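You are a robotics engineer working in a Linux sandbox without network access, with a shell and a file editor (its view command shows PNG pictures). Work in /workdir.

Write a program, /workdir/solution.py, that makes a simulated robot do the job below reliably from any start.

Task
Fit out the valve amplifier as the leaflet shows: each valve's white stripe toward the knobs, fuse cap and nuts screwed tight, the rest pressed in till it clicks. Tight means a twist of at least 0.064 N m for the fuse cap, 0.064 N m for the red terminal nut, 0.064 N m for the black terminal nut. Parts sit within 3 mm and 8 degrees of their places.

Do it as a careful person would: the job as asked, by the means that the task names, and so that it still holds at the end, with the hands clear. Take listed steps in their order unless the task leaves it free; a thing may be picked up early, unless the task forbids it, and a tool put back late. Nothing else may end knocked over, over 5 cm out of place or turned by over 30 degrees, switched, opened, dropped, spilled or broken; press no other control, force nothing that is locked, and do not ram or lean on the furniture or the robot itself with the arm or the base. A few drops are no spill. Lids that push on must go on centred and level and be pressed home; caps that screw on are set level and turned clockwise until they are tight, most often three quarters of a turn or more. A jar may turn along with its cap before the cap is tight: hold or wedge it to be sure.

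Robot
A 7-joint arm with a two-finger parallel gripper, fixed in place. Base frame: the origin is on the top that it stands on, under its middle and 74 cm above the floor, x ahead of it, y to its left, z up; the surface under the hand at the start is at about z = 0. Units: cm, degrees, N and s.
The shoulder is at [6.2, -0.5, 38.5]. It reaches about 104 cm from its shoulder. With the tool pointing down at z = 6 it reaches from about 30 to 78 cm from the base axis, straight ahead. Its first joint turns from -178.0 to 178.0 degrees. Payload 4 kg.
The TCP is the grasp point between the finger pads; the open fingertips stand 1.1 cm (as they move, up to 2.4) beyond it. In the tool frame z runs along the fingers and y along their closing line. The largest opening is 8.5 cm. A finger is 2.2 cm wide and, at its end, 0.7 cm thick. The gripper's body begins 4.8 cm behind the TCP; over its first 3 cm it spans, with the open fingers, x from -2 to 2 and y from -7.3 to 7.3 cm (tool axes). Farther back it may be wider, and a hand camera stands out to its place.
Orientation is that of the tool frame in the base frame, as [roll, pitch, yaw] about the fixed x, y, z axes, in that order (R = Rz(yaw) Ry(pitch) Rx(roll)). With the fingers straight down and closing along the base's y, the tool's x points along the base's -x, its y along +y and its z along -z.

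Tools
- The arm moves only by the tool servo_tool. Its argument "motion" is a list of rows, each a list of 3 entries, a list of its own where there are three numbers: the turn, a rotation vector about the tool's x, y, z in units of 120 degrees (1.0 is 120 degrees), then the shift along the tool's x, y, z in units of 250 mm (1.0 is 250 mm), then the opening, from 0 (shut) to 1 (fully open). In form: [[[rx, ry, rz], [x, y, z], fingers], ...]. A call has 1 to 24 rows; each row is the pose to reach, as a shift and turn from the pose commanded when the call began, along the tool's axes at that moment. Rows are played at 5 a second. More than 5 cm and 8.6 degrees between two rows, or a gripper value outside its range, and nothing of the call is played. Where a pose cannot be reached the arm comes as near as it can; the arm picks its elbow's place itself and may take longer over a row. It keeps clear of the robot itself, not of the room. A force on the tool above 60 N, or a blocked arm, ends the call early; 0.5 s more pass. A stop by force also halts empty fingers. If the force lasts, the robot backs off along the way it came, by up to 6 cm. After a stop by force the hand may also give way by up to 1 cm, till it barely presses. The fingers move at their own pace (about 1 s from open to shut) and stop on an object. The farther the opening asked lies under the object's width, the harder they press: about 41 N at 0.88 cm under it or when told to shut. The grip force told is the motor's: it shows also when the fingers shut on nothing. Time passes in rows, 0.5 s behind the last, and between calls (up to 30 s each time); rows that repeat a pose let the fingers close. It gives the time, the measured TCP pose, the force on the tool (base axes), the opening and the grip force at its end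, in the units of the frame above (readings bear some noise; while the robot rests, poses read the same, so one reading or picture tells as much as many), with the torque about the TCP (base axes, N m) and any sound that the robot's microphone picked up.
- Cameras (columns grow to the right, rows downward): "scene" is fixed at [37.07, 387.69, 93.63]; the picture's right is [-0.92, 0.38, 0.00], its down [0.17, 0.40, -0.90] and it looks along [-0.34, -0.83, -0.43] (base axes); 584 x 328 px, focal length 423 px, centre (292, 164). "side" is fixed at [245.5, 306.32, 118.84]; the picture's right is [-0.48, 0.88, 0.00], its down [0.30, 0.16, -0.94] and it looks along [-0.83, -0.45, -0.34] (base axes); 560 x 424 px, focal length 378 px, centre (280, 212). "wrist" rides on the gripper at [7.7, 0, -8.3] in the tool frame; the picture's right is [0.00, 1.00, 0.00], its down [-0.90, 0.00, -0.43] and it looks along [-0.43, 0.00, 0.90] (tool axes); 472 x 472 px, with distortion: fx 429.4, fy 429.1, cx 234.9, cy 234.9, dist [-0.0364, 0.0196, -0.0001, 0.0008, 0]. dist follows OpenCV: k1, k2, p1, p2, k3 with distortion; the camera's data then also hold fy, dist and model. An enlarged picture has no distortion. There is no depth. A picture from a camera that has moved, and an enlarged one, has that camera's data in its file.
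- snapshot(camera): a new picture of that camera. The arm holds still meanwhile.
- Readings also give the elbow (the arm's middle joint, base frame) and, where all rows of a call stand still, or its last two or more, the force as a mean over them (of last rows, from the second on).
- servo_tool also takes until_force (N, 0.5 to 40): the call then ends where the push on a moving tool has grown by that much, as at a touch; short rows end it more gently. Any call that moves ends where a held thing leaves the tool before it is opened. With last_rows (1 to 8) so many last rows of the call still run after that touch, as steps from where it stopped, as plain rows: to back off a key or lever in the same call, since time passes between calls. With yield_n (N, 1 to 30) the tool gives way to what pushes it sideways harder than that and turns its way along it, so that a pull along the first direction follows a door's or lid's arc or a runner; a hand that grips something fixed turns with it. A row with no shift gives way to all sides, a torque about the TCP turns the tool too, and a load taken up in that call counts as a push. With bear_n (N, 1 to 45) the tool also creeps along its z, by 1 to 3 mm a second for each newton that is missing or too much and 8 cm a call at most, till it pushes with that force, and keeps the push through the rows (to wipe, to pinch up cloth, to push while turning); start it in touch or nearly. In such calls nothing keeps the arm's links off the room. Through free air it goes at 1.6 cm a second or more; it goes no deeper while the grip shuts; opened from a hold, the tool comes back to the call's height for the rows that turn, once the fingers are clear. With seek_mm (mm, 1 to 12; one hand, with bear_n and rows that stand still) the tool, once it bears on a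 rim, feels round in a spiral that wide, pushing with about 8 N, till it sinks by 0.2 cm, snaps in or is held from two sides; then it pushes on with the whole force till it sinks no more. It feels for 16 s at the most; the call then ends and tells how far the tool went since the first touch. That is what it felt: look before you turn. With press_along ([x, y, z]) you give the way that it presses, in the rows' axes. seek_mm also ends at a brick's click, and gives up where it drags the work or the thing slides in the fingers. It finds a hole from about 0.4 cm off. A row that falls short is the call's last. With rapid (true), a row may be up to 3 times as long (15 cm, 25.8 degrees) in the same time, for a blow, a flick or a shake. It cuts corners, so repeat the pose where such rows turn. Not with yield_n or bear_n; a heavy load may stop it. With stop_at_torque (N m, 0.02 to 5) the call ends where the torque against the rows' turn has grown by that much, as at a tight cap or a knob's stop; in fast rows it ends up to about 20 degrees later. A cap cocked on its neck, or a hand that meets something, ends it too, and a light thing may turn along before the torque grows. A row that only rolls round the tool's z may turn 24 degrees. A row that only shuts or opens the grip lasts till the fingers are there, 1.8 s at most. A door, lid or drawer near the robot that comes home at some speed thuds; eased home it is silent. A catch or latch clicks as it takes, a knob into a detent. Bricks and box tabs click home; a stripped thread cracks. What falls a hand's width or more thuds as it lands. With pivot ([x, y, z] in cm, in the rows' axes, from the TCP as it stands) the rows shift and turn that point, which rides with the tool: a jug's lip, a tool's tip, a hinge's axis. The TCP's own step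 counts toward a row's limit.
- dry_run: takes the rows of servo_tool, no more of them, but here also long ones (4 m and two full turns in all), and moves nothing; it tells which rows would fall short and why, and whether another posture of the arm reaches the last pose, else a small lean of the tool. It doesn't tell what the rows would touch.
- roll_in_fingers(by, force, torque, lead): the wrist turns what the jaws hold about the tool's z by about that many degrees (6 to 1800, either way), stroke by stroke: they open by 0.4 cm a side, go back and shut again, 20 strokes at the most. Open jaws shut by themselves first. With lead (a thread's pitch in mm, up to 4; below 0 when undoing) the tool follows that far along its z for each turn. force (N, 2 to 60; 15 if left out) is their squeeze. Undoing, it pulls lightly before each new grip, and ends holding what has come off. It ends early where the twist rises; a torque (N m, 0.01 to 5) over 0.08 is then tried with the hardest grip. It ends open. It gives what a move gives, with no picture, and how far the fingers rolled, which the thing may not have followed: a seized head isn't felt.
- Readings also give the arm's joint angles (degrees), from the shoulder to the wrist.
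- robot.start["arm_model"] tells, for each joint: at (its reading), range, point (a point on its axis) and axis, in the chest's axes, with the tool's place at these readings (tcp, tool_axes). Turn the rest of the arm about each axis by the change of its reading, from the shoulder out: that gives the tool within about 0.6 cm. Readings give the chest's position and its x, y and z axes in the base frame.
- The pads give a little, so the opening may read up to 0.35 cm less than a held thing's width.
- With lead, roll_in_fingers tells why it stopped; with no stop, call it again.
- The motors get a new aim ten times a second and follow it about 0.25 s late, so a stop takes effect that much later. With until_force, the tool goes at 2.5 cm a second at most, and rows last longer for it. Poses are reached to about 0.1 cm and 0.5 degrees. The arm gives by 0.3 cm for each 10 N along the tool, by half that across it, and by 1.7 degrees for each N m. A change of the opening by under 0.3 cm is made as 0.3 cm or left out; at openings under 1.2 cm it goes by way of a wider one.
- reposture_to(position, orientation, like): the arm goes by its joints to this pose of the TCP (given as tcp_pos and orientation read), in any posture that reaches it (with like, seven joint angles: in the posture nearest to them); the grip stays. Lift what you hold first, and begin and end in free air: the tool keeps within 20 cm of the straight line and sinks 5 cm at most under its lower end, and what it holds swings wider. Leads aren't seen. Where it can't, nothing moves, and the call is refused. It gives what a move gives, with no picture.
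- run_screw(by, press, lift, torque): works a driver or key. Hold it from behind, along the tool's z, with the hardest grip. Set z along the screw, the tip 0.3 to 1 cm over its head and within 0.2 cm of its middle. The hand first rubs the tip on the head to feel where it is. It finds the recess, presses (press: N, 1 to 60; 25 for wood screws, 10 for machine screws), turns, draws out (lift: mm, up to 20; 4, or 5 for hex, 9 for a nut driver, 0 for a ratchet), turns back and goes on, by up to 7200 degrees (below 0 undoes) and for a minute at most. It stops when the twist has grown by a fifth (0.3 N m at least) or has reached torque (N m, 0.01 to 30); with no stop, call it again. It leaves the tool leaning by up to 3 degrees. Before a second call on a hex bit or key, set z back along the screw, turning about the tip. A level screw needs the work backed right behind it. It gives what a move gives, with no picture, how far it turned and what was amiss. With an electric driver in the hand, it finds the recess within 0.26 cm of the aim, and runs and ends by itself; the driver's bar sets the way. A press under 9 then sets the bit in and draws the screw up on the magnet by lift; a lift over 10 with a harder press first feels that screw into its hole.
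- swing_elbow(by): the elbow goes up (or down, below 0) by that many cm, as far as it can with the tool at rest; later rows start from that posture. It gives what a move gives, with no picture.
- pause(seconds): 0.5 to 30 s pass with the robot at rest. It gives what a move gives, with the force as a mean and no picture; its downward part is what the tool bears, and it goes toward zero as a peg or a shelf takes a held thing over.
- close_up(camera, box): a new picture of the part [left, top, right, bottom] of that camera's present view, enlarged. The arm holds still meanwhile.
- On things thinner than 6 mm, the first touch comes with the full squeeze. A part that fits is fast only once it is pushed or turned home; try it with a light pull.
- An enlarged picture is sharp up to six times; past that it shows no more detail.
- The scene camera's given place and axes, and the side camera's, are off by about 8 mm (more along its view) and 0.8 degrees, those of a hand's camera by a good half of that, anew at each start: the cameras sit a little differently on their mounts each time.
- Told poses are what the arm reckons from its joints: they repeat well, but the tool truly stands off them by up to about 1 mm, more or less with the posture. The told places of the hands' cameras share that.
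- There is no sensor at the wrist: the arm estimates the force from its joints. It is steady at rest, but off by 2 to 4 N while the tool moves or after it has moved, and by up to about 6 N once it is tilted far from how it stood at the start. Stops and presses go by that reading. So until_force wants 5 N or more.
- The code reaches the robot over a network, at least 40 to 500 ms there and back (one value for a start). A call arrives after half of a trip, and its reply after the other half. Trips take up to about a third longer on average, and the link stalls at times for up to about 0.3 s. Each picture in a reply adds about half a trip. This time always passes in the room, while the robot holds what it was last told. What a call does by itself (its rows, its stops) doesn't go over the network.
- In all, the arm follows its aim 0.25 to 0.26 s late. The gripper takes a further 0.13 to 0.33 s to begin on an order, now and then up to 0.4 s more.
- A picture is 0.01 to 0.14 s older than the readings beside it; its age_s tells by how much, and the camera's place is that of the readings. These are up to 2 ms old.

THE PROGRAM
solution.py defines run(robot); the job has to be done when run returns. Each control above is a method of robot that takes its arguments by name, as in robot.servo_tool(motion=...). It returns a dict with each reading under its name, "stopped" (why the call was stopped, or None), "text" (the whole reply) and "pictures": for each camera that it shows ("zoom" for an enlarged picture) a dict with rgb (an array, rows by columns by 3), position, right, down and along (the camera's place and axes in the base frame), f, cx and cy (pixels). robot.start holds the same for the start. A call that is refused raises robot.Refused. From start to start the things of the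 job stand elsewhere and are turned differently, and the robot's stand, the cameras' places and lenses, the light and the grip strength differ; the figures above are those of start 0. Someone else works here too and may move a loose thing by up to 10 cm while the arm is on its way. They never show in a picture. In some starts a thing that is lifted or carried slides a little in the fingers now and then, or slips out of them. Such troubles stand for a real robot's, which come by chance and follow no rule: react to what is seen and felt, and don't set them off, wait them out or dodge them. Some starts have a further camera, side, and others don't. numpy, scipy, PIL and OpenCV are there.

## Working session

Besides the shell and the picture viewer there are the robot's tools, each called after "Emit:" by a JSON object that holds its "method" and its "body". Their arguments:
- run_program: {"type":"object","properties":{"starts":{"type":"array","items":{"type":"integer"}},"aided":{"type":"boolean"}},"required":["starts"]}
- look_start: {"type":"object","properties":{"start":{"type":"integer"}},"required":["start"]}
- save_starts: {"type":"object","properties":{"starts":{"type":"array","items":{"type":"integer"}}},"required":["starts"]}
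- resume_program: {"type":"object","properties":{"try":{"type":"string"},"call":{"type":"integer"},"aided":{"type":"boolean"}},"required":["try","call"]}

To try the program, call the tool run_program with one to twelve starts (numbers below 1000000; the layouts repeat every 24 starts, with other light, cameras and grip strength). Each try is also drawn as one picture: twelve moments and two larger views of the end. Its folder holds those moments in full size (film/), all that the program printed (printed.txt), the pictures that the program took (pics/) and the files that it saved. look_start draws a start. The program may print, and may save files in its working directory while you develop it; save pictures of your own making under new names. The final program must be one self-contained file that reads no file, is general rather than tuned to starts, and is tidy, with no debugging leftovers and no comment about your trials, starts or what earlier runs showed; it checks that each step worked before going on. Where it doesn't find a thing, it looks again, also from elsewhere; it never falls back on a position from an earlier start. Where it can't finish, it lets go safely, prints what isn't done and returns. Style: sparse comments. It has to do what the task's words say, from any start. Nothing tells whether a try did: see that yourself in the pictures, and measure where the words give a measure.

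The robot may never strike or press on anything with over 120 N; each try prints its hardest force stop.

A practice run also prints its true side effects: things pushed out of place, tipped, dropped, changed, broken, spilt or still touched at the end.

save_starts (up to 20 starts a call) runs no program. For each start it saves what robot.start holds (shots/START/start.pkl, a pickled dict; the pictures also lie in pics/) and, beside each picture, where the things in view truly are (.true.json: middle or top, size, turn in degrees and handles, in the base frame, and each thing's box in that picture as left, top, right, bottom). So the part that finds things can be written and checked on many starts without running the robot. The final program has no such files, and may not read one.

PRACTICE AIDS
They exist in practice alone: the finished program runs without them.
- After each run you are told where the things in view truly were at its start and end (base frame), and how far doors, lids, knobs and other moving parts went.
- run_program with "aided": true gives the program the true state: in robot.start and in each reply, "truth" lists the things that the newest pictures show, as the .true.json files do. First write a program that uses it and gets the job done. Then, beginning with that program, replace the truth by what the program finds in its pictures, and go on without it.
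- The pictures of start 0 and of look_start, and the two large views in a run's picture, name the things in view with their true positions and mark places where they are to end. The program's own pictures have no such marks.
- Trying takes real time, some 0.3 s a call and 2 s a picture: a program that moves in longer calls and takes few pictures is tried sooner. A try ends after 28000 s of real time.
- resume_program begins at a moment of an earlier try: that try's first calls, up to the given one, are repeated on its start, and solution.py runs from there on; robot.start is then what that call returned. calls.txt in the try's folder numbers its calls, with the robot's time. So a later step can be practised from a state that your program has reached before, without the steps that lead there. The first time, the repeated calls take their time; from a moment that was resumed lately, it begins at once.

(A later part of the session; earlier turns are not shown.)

```bash
cd /workdir; wc -l src/*.py; cat dev/build.sh
```

```text
    29 src/00_head.py
   233 src/10_geom.py
    72 src/20_model.py
   141 src/22_kinds.py
   171 src/30_view.py
   339 src/40_arm.py
   192 src/50_world.py
   181 src/60_find.py
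   172 src/62_look.py
    61 src/64_grip.py
   164 src/65_plan.py
   299 src/70_handle.py
   173 src/80_job.py
  2227 total
#!/bin/bash
# usage: dev/build.sh [extra files]
cd /workdir; cat src/*.py "$@" > /tmp/all.py
python3 - "$@" <<'P'
import glob,sys
parts=[open(f).read().strip('\n') for f in sorted(glob.glob('/workdir/src/*.py'))+sys.argv[1:]]
open('/workdir/solution.py','w').write('\n\n\n'.join(parts)+'\n')
P
python3 -m py_compile solution.py; rm -rf __pycache__
```

```bash
cd /workdir; cat src/00_head.py src/10_geom.py src/20_model.py src/22_kinds.py src/30_view.py
```

```text
"""Fits out the valve amplifier. Lengths are in cm, angles in degrees, poses are 4x4 matrices."""
from collections import namedtuple
from contextlib import suppress
from functools import cache, cached_property
from itertools import islice, product

import cv2
import numpy as np
from scipy.ndimage import distance_transform_edt, map_coordinates
from scipy.optimize import least_squares
from scipy.spatial.transform import Rotation

EX, EY, EZ = np.eye(3)


class Trouble(Exception):
    """A step went wrong; the caller looks again and retries."""


class Blocked(Trouble):
    """There is no way to make a move."""


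class Shifted(Trouble):
    """The amplifier isn't where it was."""


class Missing(Trouble):
    """A thing is nowhere to be seen."""
# ---------------------------------------------------------------- geometry

def norm(v):
    return np.linalg.norm(v, axis=-1)


def unit(v):
    return v / np.maximum(norm(v), 1e-9)[..., None]


def wrap(a):
    return (a + 180) % 360 - 180


def pinch(gap, reach):
    """A cost that grows from 0 to 1 as a gap shrinks from reach to nothing."""
    return np.maximum(1 - gap / reach, 0) ** 2


def heading(v):
    return np.degrees(np.arctan2(v[..., 1], v[..., 0]))


def angle(a, b):
    return np.degrees(np.arccos(np.clip((unit(a) * unit(b)).sum(-1), -1, 1)))


def rot(axis, deg):
    x, y, z = axis
    K = np.array([[0, -z, y], [z, 0, -x], [-y, x, 0]])
    t = np.radians(np.asarray(deg, float))[..., None, None]
    return np.eye(3) + np.sin(t) * K + (1 - np.cos(t)) * (K @ K)


def frame(p=(0, 0, 0), R=np.eye(3)):
    p = np.asarray(p, float)
    T = np.zeros(np.broadcast_shapes(p.shape[:-1], R.shape[:-2]) + (4, 4))
    T[..., :3, :3], T[..., :3, 3], T[..., 3, 3] = R, p, 1
    return T


def turn(axis, deg):
    return frame(R=rot(axis, deg))


def twist(x):
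    return frame(x[:3], Rotation.from_rotvec(x[3:6], degrees=True).as_matrix())


def rotvec(R):
    return Rotation.from_matrix(R).as_rotvec(degrees=True)


def euler(R):
    roll = heading(R[2, :0:-1])
    rest = R @ rot(EX, -roll)
    return [float(a) for a in (roll, heading(rest[2, ::-2] * [1, -1]), wrap(heading(rest[:, 1]) - 90))]


inv = np.linalg.inv


def apply(T, P):
    P = np.asarray(P, float)
    if P.ndim == 1:
        return T[..., :3, :3] @ P + T[..., :3, 3]
    return P @ np.swapaxes(T[..., :3, :3], -1, -2) + T[..., None, :3, 3]


def spaced(a, b, step):
    return np.linspace(a, b, int(np.ceil(np.linalg.norm(np.subtract(b, a)) / step)) + 1)


def lattice(xs, ys, z=0.):
    return np.stack(np.broadcast_arrays(*np.meshgrid(xs, ys), z), -1).astype(float)


def circle(r, z, n):
    t = np.arange(n) * 2 * np.pi / n
    return np.stack([r * np.cos(t), r * np.sin(t), np.full(n, float(z))], 1)


class Round:
    """A solid of revolution, as (z, r) from the bottom up; rims are the circles that show as edges."""

    def __init__(self, profile, colour=None, rims=None, at=(0, 0), sides=True):
        self.z, self.r = np.array(profile, float).T
        self.colour, self.at, self.sides = colour, np.array([*at, 0.]), sides
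        self.rims = [profile[0], profile[-1]] if rims is None else rims
        self.centre = self.at + EZ * (self.z[0] + self.z[-1]) / 2
        self.extent = np.array([self.r.max(), self.r.max(), (self.z[-1] - self.z[0]) / 2])

    def distance(self, P):
        z = P[..., 2]
        a = np.hypot(P[..., 0] - self.at[0], P[..., 1] - self.at[1]) - np.interp(z, self.z, self.r)
        b = np.maximum(self.z[0] - z, z - self.z[-1])
        return np.minimum(np.maximum(a, b), 0) + np.hypot(np.maximum(a, 0), np.maximum(b, 0))

    def skin(self, step):
        """Surface points with their normals and areas."""
        line = np.array([(self.z[0], 0), *zip(self.z, self.r), (self.z[-1], 0)])
        P, N, A = [], [], []
        for a, b in zip(line, line[1:]):
            cuts = spaced(a, b, step)
            dz, dr = unit(b - a)
            for z, r in (cuts[1:] + cuts[:-1]) / 2:
                n = max(3, int(2 * np.pi * r / step))
                P.append(circle(r, z, n))
                N.append(circle(dz, -dr, n))
                A.append(np.full(n, 2 * np.pi * r / n * norm(b - a) / (len(cuts) - 1)))
        return np.vstack(P) + self.at, np.vstack(N), np.hstack(A)

    def hull(self, step):
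        z = np.union1d(spaced(self.z[0], self.z[-1], step), [self.z[self.r.argmax()]])
        return np.vstack([circle(r, h, max(6, int(2 * np.pi * r / step) // 4 * 4 + 4))
                          for h, r in zip(z, np.interp(z, self.z, self.r))]) + self.at

    def edges(self, eye, step):
        """Points and tangents of the rims and of the outline seen from eye."""
        P, D = [np.zeros((0, 3))], [np.zeros((0, 3))]
        for z, r in self.rims:
            ring = circle(r, z, max(8, int(2 * np.pi * r / step)))
            P.append(ring)
            D.append(unit(np.cross(EZ, ring)))
        eye = eye - self.at
        for k in range(len(self.z) - 1 if self.sides else 0):
            dz, dr = self.z[k + 1] - self.z[k], self.r[k + 1] - self.r[k]
            c = (self.r[k] + dr / dz * (eye[2] - self.z[k])) / max(norm(eye[:2]), 1e-6)
            if abs(c) < 1 and dz > step:
                for side in (-1, 1):
                    out = rot(EZ, heading(eye) + side * np.degrees(np.arccos(c)))[:, 0]
                    cuts = spaced(out * self.r[k] + EZ * self.z[k], out * self.r[k + 1] + EZ * self.z[k + 1], step)
                    P.append((cuts[1:] + cuts[:-1]) / 2)
                    D.append(unit(np.diff(cuts, axis=0)))
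        return np.vstack(P) + self.at, np.vstack(D)


class Block:
    """A box between two corners, in the frame T; its edges are rounded by bevel."""

    def __init__(self, low, high, colour=None, T=np.eye(4), bevel=0.):
        self.half = np.abs(np.subtract(high, low)) / 2
        self.T = T @ frame(np.add(low, high) / 2)
        self.colour, self.bevel = colour, bevel
        self.centre, self.extent = self.T[:3, 3], np.abs(self.T[:3, :3]) @ self.half

    def distance(self, P):
        d = np.abs((P - self.centre) @ self.T[:3, :3]) - self.half + self.bevel
        return np.minimum(d.max(-1), 0) + norm(np.maximum(d, 0)) - self.bevel

    def _grid(self, axes):
        return np.stack(np.meshgrid(*axes, indexing="ij"), -1).reshape(-1, 3)

    def skin(self, step):
        cuts = [spaced(-h, h, step) for h in self.half]
        P, N, A = [], [], []
        for k in range(3):
            for side in (-1, 1):
                face = self._grid([[side * self.half[k]] if j == k else (c[1:] + c[:-1]) / 2
                                   for j, c in enumerate(cuts)])
                P.append(face)
                N.append(np.tile(side * self.T[:3, k], (len(face), 1)))
                A.append(np.full(len(face), 4 * self.half.prod() / self.half[k] / len(face)))
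        return apply(self.T, np.vstack(P)), np.vstack(N), np.hstack(A)

    def hull(self, step):
        P = self._grid([spaced(-h, h, step) for h in self.half])
        return apply(self.T, P[(np.abs(P) > self.half - 1e-6).any(1)])

    def hit(self, eye, rays):
        """How many times each ray's length it is from eye to the box."""
        eye, rays = apply(inv(self.T), eye), rays @ self.T[:3, :3] + 1e-9
        a, b = (-self.half - eye) / rays, (self.half - eye) / rays
        near, far = np.minimum(a, b).max(-1), np.maximum(a, b).min(-1)
        return np.where((near < far) & (near > 0), near, np.inf)

    def edges(self, eye, step):
        eye = apply(inv(self.T), eye)
        core = self.half - self.bevel
        P, D = [], []
        for k, along in enumerate(np.eye(3)):
            for corner in self._grid([[0] if j == k else [-1, 1] for j in range(3)]):
                facing = ((eye - corner * self.half) * corner > 0).sum()
                out = unit(np.cross(along, eye - corner * core)) if facing == 1 else unit(corner)
                cuts = spaced(-core[k], core[k], step)
                mid = (cuts[1:] + cuts[:-1])[:, None] / 2
                P.append(corner * core + out * np.sign(out @ corner) * self.bevel + mid * along)
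                D.append(np.tile(self.T[:3, k], (len(mid), 1)))
        return apply(self.T, np.vstack(P)), np.vstack(D)


def within(P, centre, extent):
    """The indices of the points that are inside a box."""
    k = np.nonzero(np.abs(P[:, 2] - centre[2]) < extent[2])[0]
    for j in (0, 1):
        k = k[np.abs(P[k, j] - centre[j]) < extent[j]]
    return k


class Body:
    """Solids that move as one."""

    def __init__(self, solids, pose=np.eye(4)):
        self.solids, self.pose = solids, pose
        corners = np.array([s.centre + side * s.extent for s in solids for side in (-1, 1)] or [EZ])
        self.centre, self.extent = (corners.max(0) + corners.min(0)) / 2, np.ptp(corners, axis=0) / 2

    def distance(self, P, reach=3.):
        """How far the points are from the body; anything beyond reach reads as reach."""
        flat = P.reshape(-1, 3)
        d = np.full(len(flat), reach, float)
        close = within(flat, apply(self.pose, self.centre), np.abs(self.pose[:3, :3]) @ self.extent + reach)
        if len(close):
            L = apply(inv(self.pose), flat[close])
            for s in self.solids:
                near = within(L, s.centre, s.extent + reach)
                if len(near):
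                    d[close[near]] = np.minimum(d[close[near]], s.distance(L[near]))
        return d.reshape(P.shape[:-1])


def hidden(P, eye, bodies):
    """Which of the points are out of sight from eye."""
    way = np.r_[np.arange(.15, 2, .15), np.arange(2, norm(eye - P).max(), .5)]
    rays = P[:, None] + np.minimum(way, norm(eye - P)[:, None] - 2)[..., None] * unit(eye - P)[:, None]
    lost = np.zeros(len(P), bool)
    for body in bodies:
        if not lost.all():
            opaque = Body([s for s in body.solids if s.colour != "glass"], body.pose)
            lost[~lost] = opaque.distance(rays[~lost], .1).min(1) < -.035
    return lost


# ---------------------------------------------------------------- the hand, the amplifier and its parts

OPEN = 8.5


def tip(opening):
    """How far the fingertips stand beyond the TCP."""
    return np.sqrt(5.71 ** 2 - (opening / 2 - .49) ** 2) - 3.25


def bar(a, b, half, wide):
    """A link of a finger between two points (y, z)."""
    along = np.subtract(b, a)
    return Block((-wide, -.6 * half, -half), (wide, norm(along) + .6 * half, half), T=frame((0, *a), rot(EX, heading(along))))


@cache
def finger_solids(opening):
    """The two pads, then the links behind them."""
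    y, z = opening / 2, tip(opening)
    crank = (3.06, -8.4) + 3.21 * rot(EZ, 30 - np.degrees(np.arcsin((y - .49) / 5.71)))[:2, 0]
    links = [((y + .85, z - 2.4), (y + 2.55, z - 5.1), .55, 1.35), ((y + 2.55, z - 5.1), crank, .55, 1.35),
             (crank, (3.06, -8.4), .65, 1.35), ((y + .75, z - 4.45), (1.32, -7.8), .55, 1.95)]
    return [Block((-1.1, side * y, z), (1.1, side * (y + .78), z - 3.75)) for side in (-1, 1)] + [
        bar(np.multiply(a, (side, 1)), np.multiply(b, (side, 1)), *size) for a, b, *size in links for side in (-1, 1)]


WRIST = [Block((-2, -3.8, -10.5), (2, 3.8, -6)), Round([(-28, 4), (-10, 4), (-7.8, 3.6)]),
         Block((-5.6, -2, -12.5), (-3, 2, -8.5)), Block((3.5, -1.3, -12), (9.7, 1.3, -7.8)),
         Block((3, -4.6, -16.5), (7.7, 4.6, -13.5))]


@cache
def hand_balls(opening):
    """Points on the hand, and the room that each of them needs."""
    fingers = finger_solids(opening)
    shells = [(s.hull(.6), .1) for s in fingers[:2]] + [(s.hull(1.2), .2) for s in fingers[2:]]
    shells += [(s.hull(2), .5) for s in WRIST]
    P = np.vstack([p for p, _ in shells])
    outside = Body(fingers + WRIST).distance(P) > -.1
    return P[outside], np.hstack([np.full(len(p), r) for p, r in shells])[outside]


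# The robot's plate, foot and column, and the mast with its head.
STAND = Body([Block((-9.2, -13.2, 6.8), (12.2, 22.2, 10.2)), Round([(0, 11.2), (3.5, 11.2), (7, 10.3)]),
              Round([(10, 5), (44, 5.5)], at=(6, 0)), Round([(10, 4.5), (12, 4.5), (12.1, 3), (90, 3)], at=(-6, 17.5)),
              Block((-8, 12, 82), (2, 23, 90))])

# The amplifier's frame has x to the right and y toward the back; the knobs are at -y.
DECK, FRONT = 5.6, -6.8
SOCKETS = [(6.6 * k, -.4) for k in range(-2, 3)]
RINGS, CORES = [(-4, 6.2), (4, 6.2)], [(-12.5, 6.2), (12.5, 6.2)]
HOLES = np.array([(x + side * dx, y + dy, 7) for x, y in SOCKETS for side in (-1, 1)
                  for dx, dy in ((.557, .586), (.595, -.572))])


def post(x, *steps):
    return [Round([(DECK, r), (z, r)], at=(x, FRONT), rims=[(z, r)]) for z, r in steps]


CHASSIS = [Block((-17, -10, 0), (17, 10, DECK), bevel=.1),
           *[Block((x - 2.45, y - 2.65, 5), (x + 2.45, y + 2.65, 10.6), bevel=.15) for x, y in CORES],
           *[Round([(DECK, 1.75), (7, 1.75)], at=at) for at in SOCKETS],
           *[Round([(DECK, 2.15), (6.9, 2.15)], at=at, rims=[(DECK, 2.15), (6.9, 2.15), (6.9, 1.8)]) for at in RINGS],
           *post(-14, (7.1, .85), (7.8, .6)), *post(-9.2, (5.9, .9), (6.7, .5)),
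           *post(-3.3, (6.95, .3)), *post(3, (6.95, .3)),
           *post(9, (6.1, .875), (7.2, .275)), *post(13.8, (6.1, .875), (7.2, .275))]
*PITS, FUSE_PIT = np.array([(x, y, 0) for x in (-6.8, 0, 6.8) for y in (3.6, -3.6)])
HOLDER = [Block((-9.3, -6.1, 0), (9.3, 6.1, 1.6)),
          *[Round([(1, 1.03), (1.6, 1.03)], at=at[:2], rims=[(1.6, 1.03)], sides=False) for at in PITS]]
SLOPE = frame((0, -9.67, .5), rot(EX, 60))
LEAFLET = [Block((-21, 0, -.2), (21, 30, 0), T=SLOPE), Block((-21, 0, -16), (21, 30, -.2), T=SLOPE)]
# Brightness, red over green and green over blue, as logarithms beside the bench's wood:
# means and spreads, in full light and, where that differs, in shadow or on an upright side.
SHADES = {"red": [((-.7, .76, -.22), (.35, .17, .08)), ((-1.2, .8, -.03), (.3, .14, .11))],
          "blue": [((-.45, -.52, -.77), (.4, .14, .13))],
          "green": [((0, -.88, .24), (.35, .2, .15))],
          "brown": [((-.65, .14, -.26), (.25, .09, .055)), ((-.65, .24, -.28), (.2, .06, .05)), ((-1.25, .32, -.06), (.35, .08, .11))],
          "grey": [((-.35, -.2, -.34), (.13, .045, .05)), ((-.96, -.12, -.26), (.22, .045, .06))],
          "black": [((-.85, -.16, -.28), (.22, .06, .07)), ((-1.35, -.03, -.12), (.2, .07, .1))],
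          "silver": [((.3, -.19, -.31), (.33, .045, .055))],
          "glass": [((-.12, -.17, -.27), (.25, .045, .06))],
          "dark": [((-1.5, -.13, -.3), (.5, .07, .08)), ((-1.1, -.02, -.03), (.35, .06, .09))],
          "deck": [((.45, -.12, -.15), (.4, .035, .04))],
          "wood": [((-.1, .01, .01), (.4, .04, .045))]}
COLOURS = list(SHADES)


class Skin:
    """The painted outside of some solids, as points. Shiny sides mirror the bench."""

    def __init__(self, solids, step, shiny=False):
        patches = [(*s.skin(step), s.colour) for s in solids if s.colour]
        P, N, A = (np.concatenate([patch[k] for patch in patches]) for k in range(3))
        paint = np.hstack([[COLOURS.index(patch[3])] * len(patch[0]) for patch in patches])
        bare = Body(solids).distance(P + .005 * N) > 0
        self.points, self.normals, self.paint, self.shiny = P[bare], N[bare], paint[bare], shiny
        self.area, self.middle = A[bare].sum(), P.mean(0)
        self.weights = A[bare]


class Kind:
    """A sort of part. Its frame has z up its axis from the bottom; a valve's stripe is at -y.

    holds are the heights on the axis to grip it at, the best first; home is the height of its bottom when it is
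    fitted, and entry the height at which it can first touch its seat. thread is the length and the pitch of its
    thread. Lying down, its top is raised by lean. If its bottom is hollow, mouth tells at which shares of its
    width it shows the hollow and the rim round that, and how much darker the hollow is at least.
    """

    def __init__(self, name, solids, holds, home, entry, thread=None, keyed=False, shiny=False, lean=0, paint=None, mouth=None):
        self.name, self.solids, self.holds, self.home, self.entry = name, solids, holds, home, entry
        self.thread, self.keyed, self.lean, self.round = thread, keyed, lean, isinstance(solids[0], Round)
        self.mouth, self.hull = mouth, np.vstack([s.hull(.8) for s in solids])
        self.height, self.radius = self.hull[:, 2].max(), norm(self.hull[:, :2]).max()
        self.colours = sorted({s.colour for s in paint or solids} - {None})
        self.skin = Skin(paint or solids, np.clip(self.radius / 3, .2, .9), shiny)
        self.spins = np.arange(0, 360, 18 if keyed else 15 if self.round else 180)

    def rest(self, tilt):
        """Its pose on a level top: upright (0), lying with its top toward x (90) or upside down (180)."""
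        T = turn(EY, tilt - self.lean * (tilt == 90)) @ frame(-self.solids[0].centre)
        return frame(-EZ * apply(T, self.hull)[:, 2].min()) @ T

    def width(self, height, spin):
        if self.round:
            return 2 * max(np.interp(height, s.z, s.r, 0, 0) for s in self.solids)
        return 2 * self.solids[0].half[0 if spin else 1]


def valve(name, colour, base, lean, glass):
    solids = [Round([(1.2, base), (3.6, base)], colour), Round(glass, "glass", rims=[]),
              Round([(0, .95), (1.2, .95)], rims=[], sides=False)]
    (top, _), widest = glass[-1], glass[1][1]
    inside = [Round([(3.6, base), (3.7, base)]), Round([(4.6, .45 * widest), (.55 * top + 2.7, .45 * widest)], "glass"),
              Round([(top - .7, .65 * widest), (top - .2, .5 * widest)], "silver")]
    return Kind(name, solids, [(glass[1][0] + glass[2][0]) / 2, 2.4], 5.95, 7, keyed=True, lean=lean, paint=solids[:1] + inside)


def knob(name, r, disc, top):
    return Kind(name, [Round([(0, r), (top - .13, r)], "brown"), Round([(1.6, disc), (top, disc)], "silver", [(top, disc)])],
                [1], 5.9, 6.95, mouth=(.09, .5, .45))


def domed(name, colour, r, rim, top, home, entry, thread=None):
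    solids = [Round([(0, r), (rim, r), (top, .4 * r)], colour, [(0, r), (rim, r)])]
    return Kind(name, solids, [rim * .6], home, entry, thread, mouth=(.14, .82, .45))


COVER = Kind("transformer cover", [Block((-2.8, -3, 0), (2.8, 3, 5.8), "brown", bevel=.2)], [3.8, 4.6, 2.6], DECK, 10.6,
             shiny=True, mouth=(.6, .955, .85))
CAPACITOR = Kind("capacitor", [Round([(0, 1.75), (6.2, 1.75)], "blue"), Round([(4.7, 1.76), (5.1, 1.76)], "silver"),
                               Round([(6.1, 1.55), (6.21, 1.55)], "silver", rims=[])], [4, 3, 5], DECK, 6.9)
FUSE = Kind("fuse", [Round([(0, .3), (3.2, .3)], "silver")], [2.75, 1.6], 5.8, 7.8)
CAP = domed("fuse cap", "grey", 1.1, 2.165, 2.3, 7.15, 9, (.45, .15))
RED = domed("red terminal nut", "red", .945, 1.55, 1.7, 6.22, 7.2, (.48, .08))
BLACK = domed("black terminal nut", "black", .945, 1.55, 1.7, 6.22, 7.2, (.48, .08))
LENS = domed("lamp lens", "green", .9, 1.07, 1.5, 6.05, 6.7)
VOLUME, TONE = knob("large knob", 1.69, 1.106, 1.83), knob("small knob", 1.19, .786, 1.79)
SMALL = valve("small valve", "red", 1.45, -1, [(3.6, 1.35), (5.4, 1.42), (6.2, 1.42), (7.7, 1.2), (8.3, .6), (8.4, .2)])
MEDIUM = valve("medium valve", "blue", 1.55, 2, [(3.6, 1.45), (5.9, 1.87), (7, 1.87), (9.1, 1.57), (9.8, .9), (10, .3)])
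LARGE = valve("large valve", "brown", 1.65, 4.5,
              [(3.6, 1.55), (6.9, 2.22), (8.2, 2.22), (10.7, 1.85), (11.5, 1.05), (11.7, .3)])
CAN = [Round([(0, 2.05), (9.8, 2.05)], "silver"), Round([(9.7, 1.2), (9.81, 1.2)], "dark"), Round([(-.01, 1.8), (.1, 1.8)], "dark")]
SHIELD = Kind("valve shield", CAN[:1], [7.2, 5, 8.5, 2.6], DECK, 14.4, shiny=True, paint=CAN, mouth=(.74, .95, .42))
LOOKALIKES = {CAP: BLACK, BLACK: CAP, VOLUME: TONE, TONE: VOLUME}

# The leaflet's order.
STEPS = [(COVER, CORES[0]), (COVER, CORES[1]), (CAPACITOR, RINGS[0]), (CAPACITOR, RINGS[1]),
         (FUSE, (-14, FRONT)), (CAP, (-14, FRONT)), (RED, (9, FRONT)), (BLACK, (13.8, FRONT)),
         (LENS, (-9.2, FRONT)), (VOLUME, (-3.3, FRONT)), (TONE, (3, FRONT)),
         (SMALL, SOCKETS[0]), (SMALL, SOCKETS[4]), (SHIELD, SOCKETS[0]), (SHIELD, SOCKETS[4]),
         (MEDIUM, SOCKETS[2]), (LARGE, SOCKETS[1]), (LARGE, SOCKETS[3])]
KINDS = list(dict.fromkeys(kind for kind, _ in STEPS))


class Part(Body):
    """A part where it was last seen.

    keyed tells that a valve's turn about its axis is known, seat where it has been put, and fast that it holds there.
    """

    def __init__(self, kind, pose, score=0.):
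        super().__init__(kind.solids, pose)
        self.kind, self.score = kind, score
        self.keyed = self.checked = self.fast = False
        self.seat = self.grasp = self.width = self.imprint = None

    @property
    def middle(self):
        return apply(self.pose, EZ * self.kind.height / 2)

    @property
    def tilt(self):
        return angle(self.pose[:3, 2], EZ)

    @property
    def lying(self):
        return 45 < self.tilt < 135

    @property
    def bottom(self):
        return apply(self.pose, self.kind.hull)[:, 2].min()

    def levelled(self):
        """Its nearest pose in which it could rest on a level top, at the same middle."""
        up = self.pose[2, :3]
        if self.kind.round and self.lying:
            level = unit(up * [1, 1, 0]) + EZ * np.tan(np.radians(self.kind.lean))
        else:
            level = np.sign(up) * (np.abs(up) == np.abs(up).max())
        R = self.pose[:3, :3] @ Rotation.align_vectors([up], [level])[0].as_matrix()
        return frame(self.middle, R) @ frame(-EZ * self.kind.height / 2)
# ---------------------------------------------------------------- pictures

class View:
    """One undistorted picture of the wrist camera, with the arm's readings at that moment."""

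    def __init__(self, picture, drive):
        self.rgb, self.f, self.middle = picture["rgb"], picture["f"], np.array([picture["cx"], picture["cy"]])
        self.told, self.q, self.opening = drive.told, drive.q, drive.opening
        self.tool, self.pose = drive.tool, drive.tool @ drive.camera

    @property
    def eye(self):
        return self.pose[:3, 3]

    def blurred(self, sigma):
        return cv2.GaussianBlur(np.float32(self.rgb), (0, 0), sigma)

    @cached_property
    def soft(self):
        return np.sqrt(self.blurred(.7) + 8)

    def project(self, P, pose=None):
        L = apply(inv(self.pose if pose is None else pose), P)
        return L[..., :2] / np.maximum(L[..., 2:], .1) * self.f + self.middle

    def rays(self, uv):
        flat = (uv - self.middle) / self.f
        return np.concatenate([flat, np.ones_like(flat[..., :1])], -1) @ self.pose[:3, :3].T

    def onto(self, uv, z):
        d = self.rays(uv)
        return self.eye + d * ((z - self.eye[2]) / np.minimum(d[..., 2], -1e-3))[..., None]

    def holds(self, uv, margin=3):
        return ((uv > margin) & (uv < np.array(self.rgb.shape[1::-1]) - 1 - margin)).all(-1)

    def scale(self, P):
        return self.f / norm(P - self.eye)

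    def sample(self, image, uv):
        flat = uv.reshape(-1, 2).astype(np.float32)
        rows = np.resize(flat, (len(flat) // 512 + 1, 512, 2))
        got = cv2.remap(image, rows, None, cv2.INTER_LINEAR, borderMode=cv2.BORDER_REPLICATE)
        return got.reshape(-1, *image.shape[2:])[:len(flat)].reshape(uv.shape[:-1] + image.shape[2:])

    def hand(self):
        return Body(finger_solids(self.opening), self.tool)

    def shades(self):
        r, g, b = np.moveaxis(np.log(self.blurred(.8) + 6), -1, 0)
        return np.stack([g, r - g, g - b], -1)

    def weigh(self, wood):
        """Rates each pixel from -1 to 1 for each of the colours."""
        shades = self.shades() - wood
        plain = np.float32(norm(shades[..., 1:] / [.07, .1]) < 1) + np.float32(1e-4)
        small = cv2.resize(np.dstack([plain * shades[..., 0] * (plain > .5), plain]), None, fx=.125, fy=.125,
                           interpolation=cv2.INTER_AREA)
        small = cv2.GaussianBlur(small, (0, 0), 3 * self.f / self.eye[2] / 8)
        shades[..., 0] -= cv2.resize(small[..., 0] / small[..., 1], self.rgb.shape[1::-1])
        far = np.stack([np.min([(((shades - mean) / spread) ** 2).sum(-1) for mean, spread in np.float32(lights)], 0)
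                        for lights in SHADES.values()], -1)
        h, w = self.depth.shape
        down = unit(self.rays(lattice(np.arange(w), np.arange(h))[..., :2]))[..., 2]
        on_deck = np.abs(self.eye[2] + self.depth * down - DECK) < .15
        rival = np.minimum(np.where(on_deck, far[..., -2], far[..., -1]), 12)[..., None]
        self.evidence = np.clip(np.dstack([rival - far[..., :-1], 12 - far[..., -1]]) / 8, -1, 1).astype(np.float16)
        # Before a wall, the leaflet or the robot, a colourless pixel proves nothing.
        before = ((self.depth < 999) & ~on_deck)[..., None] & np.isin(COLOURS, ("grey", "black", "silver", "glass", "dark"))
        self.evidence[before] = np.minimum(self.evidence[before], 0)

    def silhouette(self, P, grow=0):
        mask = np.zeros(self.rgb.shape[:2], np.uint8)
        P = P[apply(inv(self.pose), P)[:, 2] > 1]
        if len(P) > 2:
            corners = cv2.convexHull(np.int32(self.project(P).round()))
            cv2.fillConvexPoly(mask, corners, 1)
            if grow:
                cv2.polylines(mask, [corners], True, 1, 2 * int(grow) + 1)
        return mask > 0

    def shut_out(self, bodies):
        """Notes how far the hand and the bodies are behind each pixel."""
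        h, w = self.rgb.shape[:2]
        rays = unit(self.rays(lattice(np.arange(1.5, w, 4), np.arange(1.5, h, 4))[..., :2]))
        coarse = np.full(rays.shape[:2], 999.)
        for body in bodies:
            back = inv(body.pose)
            for s in body.solids:
                if isinstance(s, Block):
                    coarse = np.minimum(coarse, s.hit(apply(back, self.eye), rays @ back[:3, :3].T))
        self.depth = cv2.resize(np.float32(coarse), (w, h), interpolation=cv2.INTER_NEAREST)
        for body in bodies:
            for s in body.solids:
                if isinstance(s, Round):
                    mask = self.silhouette(apply(body.pose, s.hull(1.5)), 1)
                    self.depth[mask] = np.minimum(self.depth[mask], norm(apply(body.pose, s.centre) - self.eye) - 1)
        for s in finger_solids(self.opening) + WRIST[:1]:
            self.depth[self.silhouette(apply(self.tool, s.hull(2)), self.f / 80)] = 0

    def read(self, P):
        """The row and column of each point, and whether it shows there."""
        uv = self.project(P)
        inside = self.holds(uv, 1)
        column, row = np.moveaxis(np.int32(uv * inside[..., None] + .5), -1, 0)
        return row, column, inside & (self.depth[row, column] > norm(P - self.eye) - .4)

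    def steps_across(self, uv, normal, reach):
        """Offsets and heights of the three sharpest colour steps along each normal."""
        t = np.arange(-np.ceil(reach) - 2, np.ceil(reach) + 2.1, .5)
        aside = normal[:, ::-1] * [-1, 1]
        line = uv[:, None] + t[:, None] * normal[:, None]
        colour = sum(self.sample(self.soft, line + k * aside[:, None]) for k in (-2, -1, 0, 1, 2)) / 5
        change = colour[:, 4:] - colour[:, :-4]
        g = norm(2 * change - change.mean(-1, keepdims=True))
        a, b, c = g[:, :-2], g[:, 1:-1], g[:, 2:]
        height = np.where((b > a) & (b >= c) & (b > .25), b, 0)
        place = t[3:-3] + .25 * (a - c) / np.minimum(a - 2 * b + c, -1e-6)
        best = np.argsort(-height, axis=1)[:, :3]
        return np.take_along_axis(place, best, 1), np.take_along_axis(height, best, 1)


def outline(view, solids, pose, others, step):
    """The visible edge points of the solids, in their own frame, with their places and normals in the picture."""
    eye = apply(inv(pose), view.eye)
    P, D = map(np.vstack, zip(*[s.edges(eye, step) for s in solids]))
    W = apply(pose, P)
    uv = view.project(W)
    seen = view.holds(uv)
    if seen.any():
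        seen[seen] = ~hidden(W[seen], view.eye, [Body(solids, pose), view.hand(), *others])
    along = unit(view.project(apply(pose, P + .01 * D)) - uv)
    return P[seen], uv[seen], along[seen, ::-1] * [1, -1]


def fit_edges(solids, pose, views, pivot, loose, reach, others=(), step=.2):
    """Moves pose till the solids' edges lie on edges in the views.

    loose tells how far it may shift along and turn about the axes of the frame pivot.
    Gives the pose and the share of the visible edge that was met.
    """
    x, loose = np.zeros(6), np.asarray(loose, float)
    own = inv(pivot) @ pose
    share = 0.
    for width in np.geomspace(reach, .06, 4):
        now, found = pivot @ twist(x) @ own, []
        for view in views:
            P, uv, normal = outline(view, solids, now, others, step)
            if len(P):
                px = view.scale(now[:3, 3])
                found.append((view, P, uv, normal, px, *view.steps_across(uv, normal, max(2, 1.5 * width * px))))
        if sum(len(f[1]) for f in found) < 8:
            return pose, 0.
        for tight in (1, .8, .65, .5):
            poses = pivot @ np.array([twist(x + d) for d in np.vstack([np.zeros(6), np.eye(6) * 1e-3])]) @ own
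            H, g, met = np.diag(1 / loose ** 2), -x / loose ** 2, []
            for view, P, uv, normal, px, place, height in found:
                moved = ((view.project(apply(poses, P)) - uv) * normal).sum(-1) / px
                miss = place / px - moved[0][:, None]
                sigma = max(width * tight, .6 / px)
                w = np.minimum(height, 2.5) * np.exp(-.5 * (miss / sigma) ** 2)
                w /= w.sum(1, keepdims=True) + .3
                J = (moved[1:] - moved[0]) * 1e3
                H += (J * w.sum(1)) @ J.T / (4 * sigma ** 2)
                g += J @ (w * miss).sum(1) / (4 * sigma ** 2)
                met.append(((np.abs(miss) < max(.05, 1 / px)) & (height > .4)).any(1))
            x = x + np.linalg.solve(H, g)
            share = np.hstack(met).mean()
    return pivot @ twist(x) @ own, share
```

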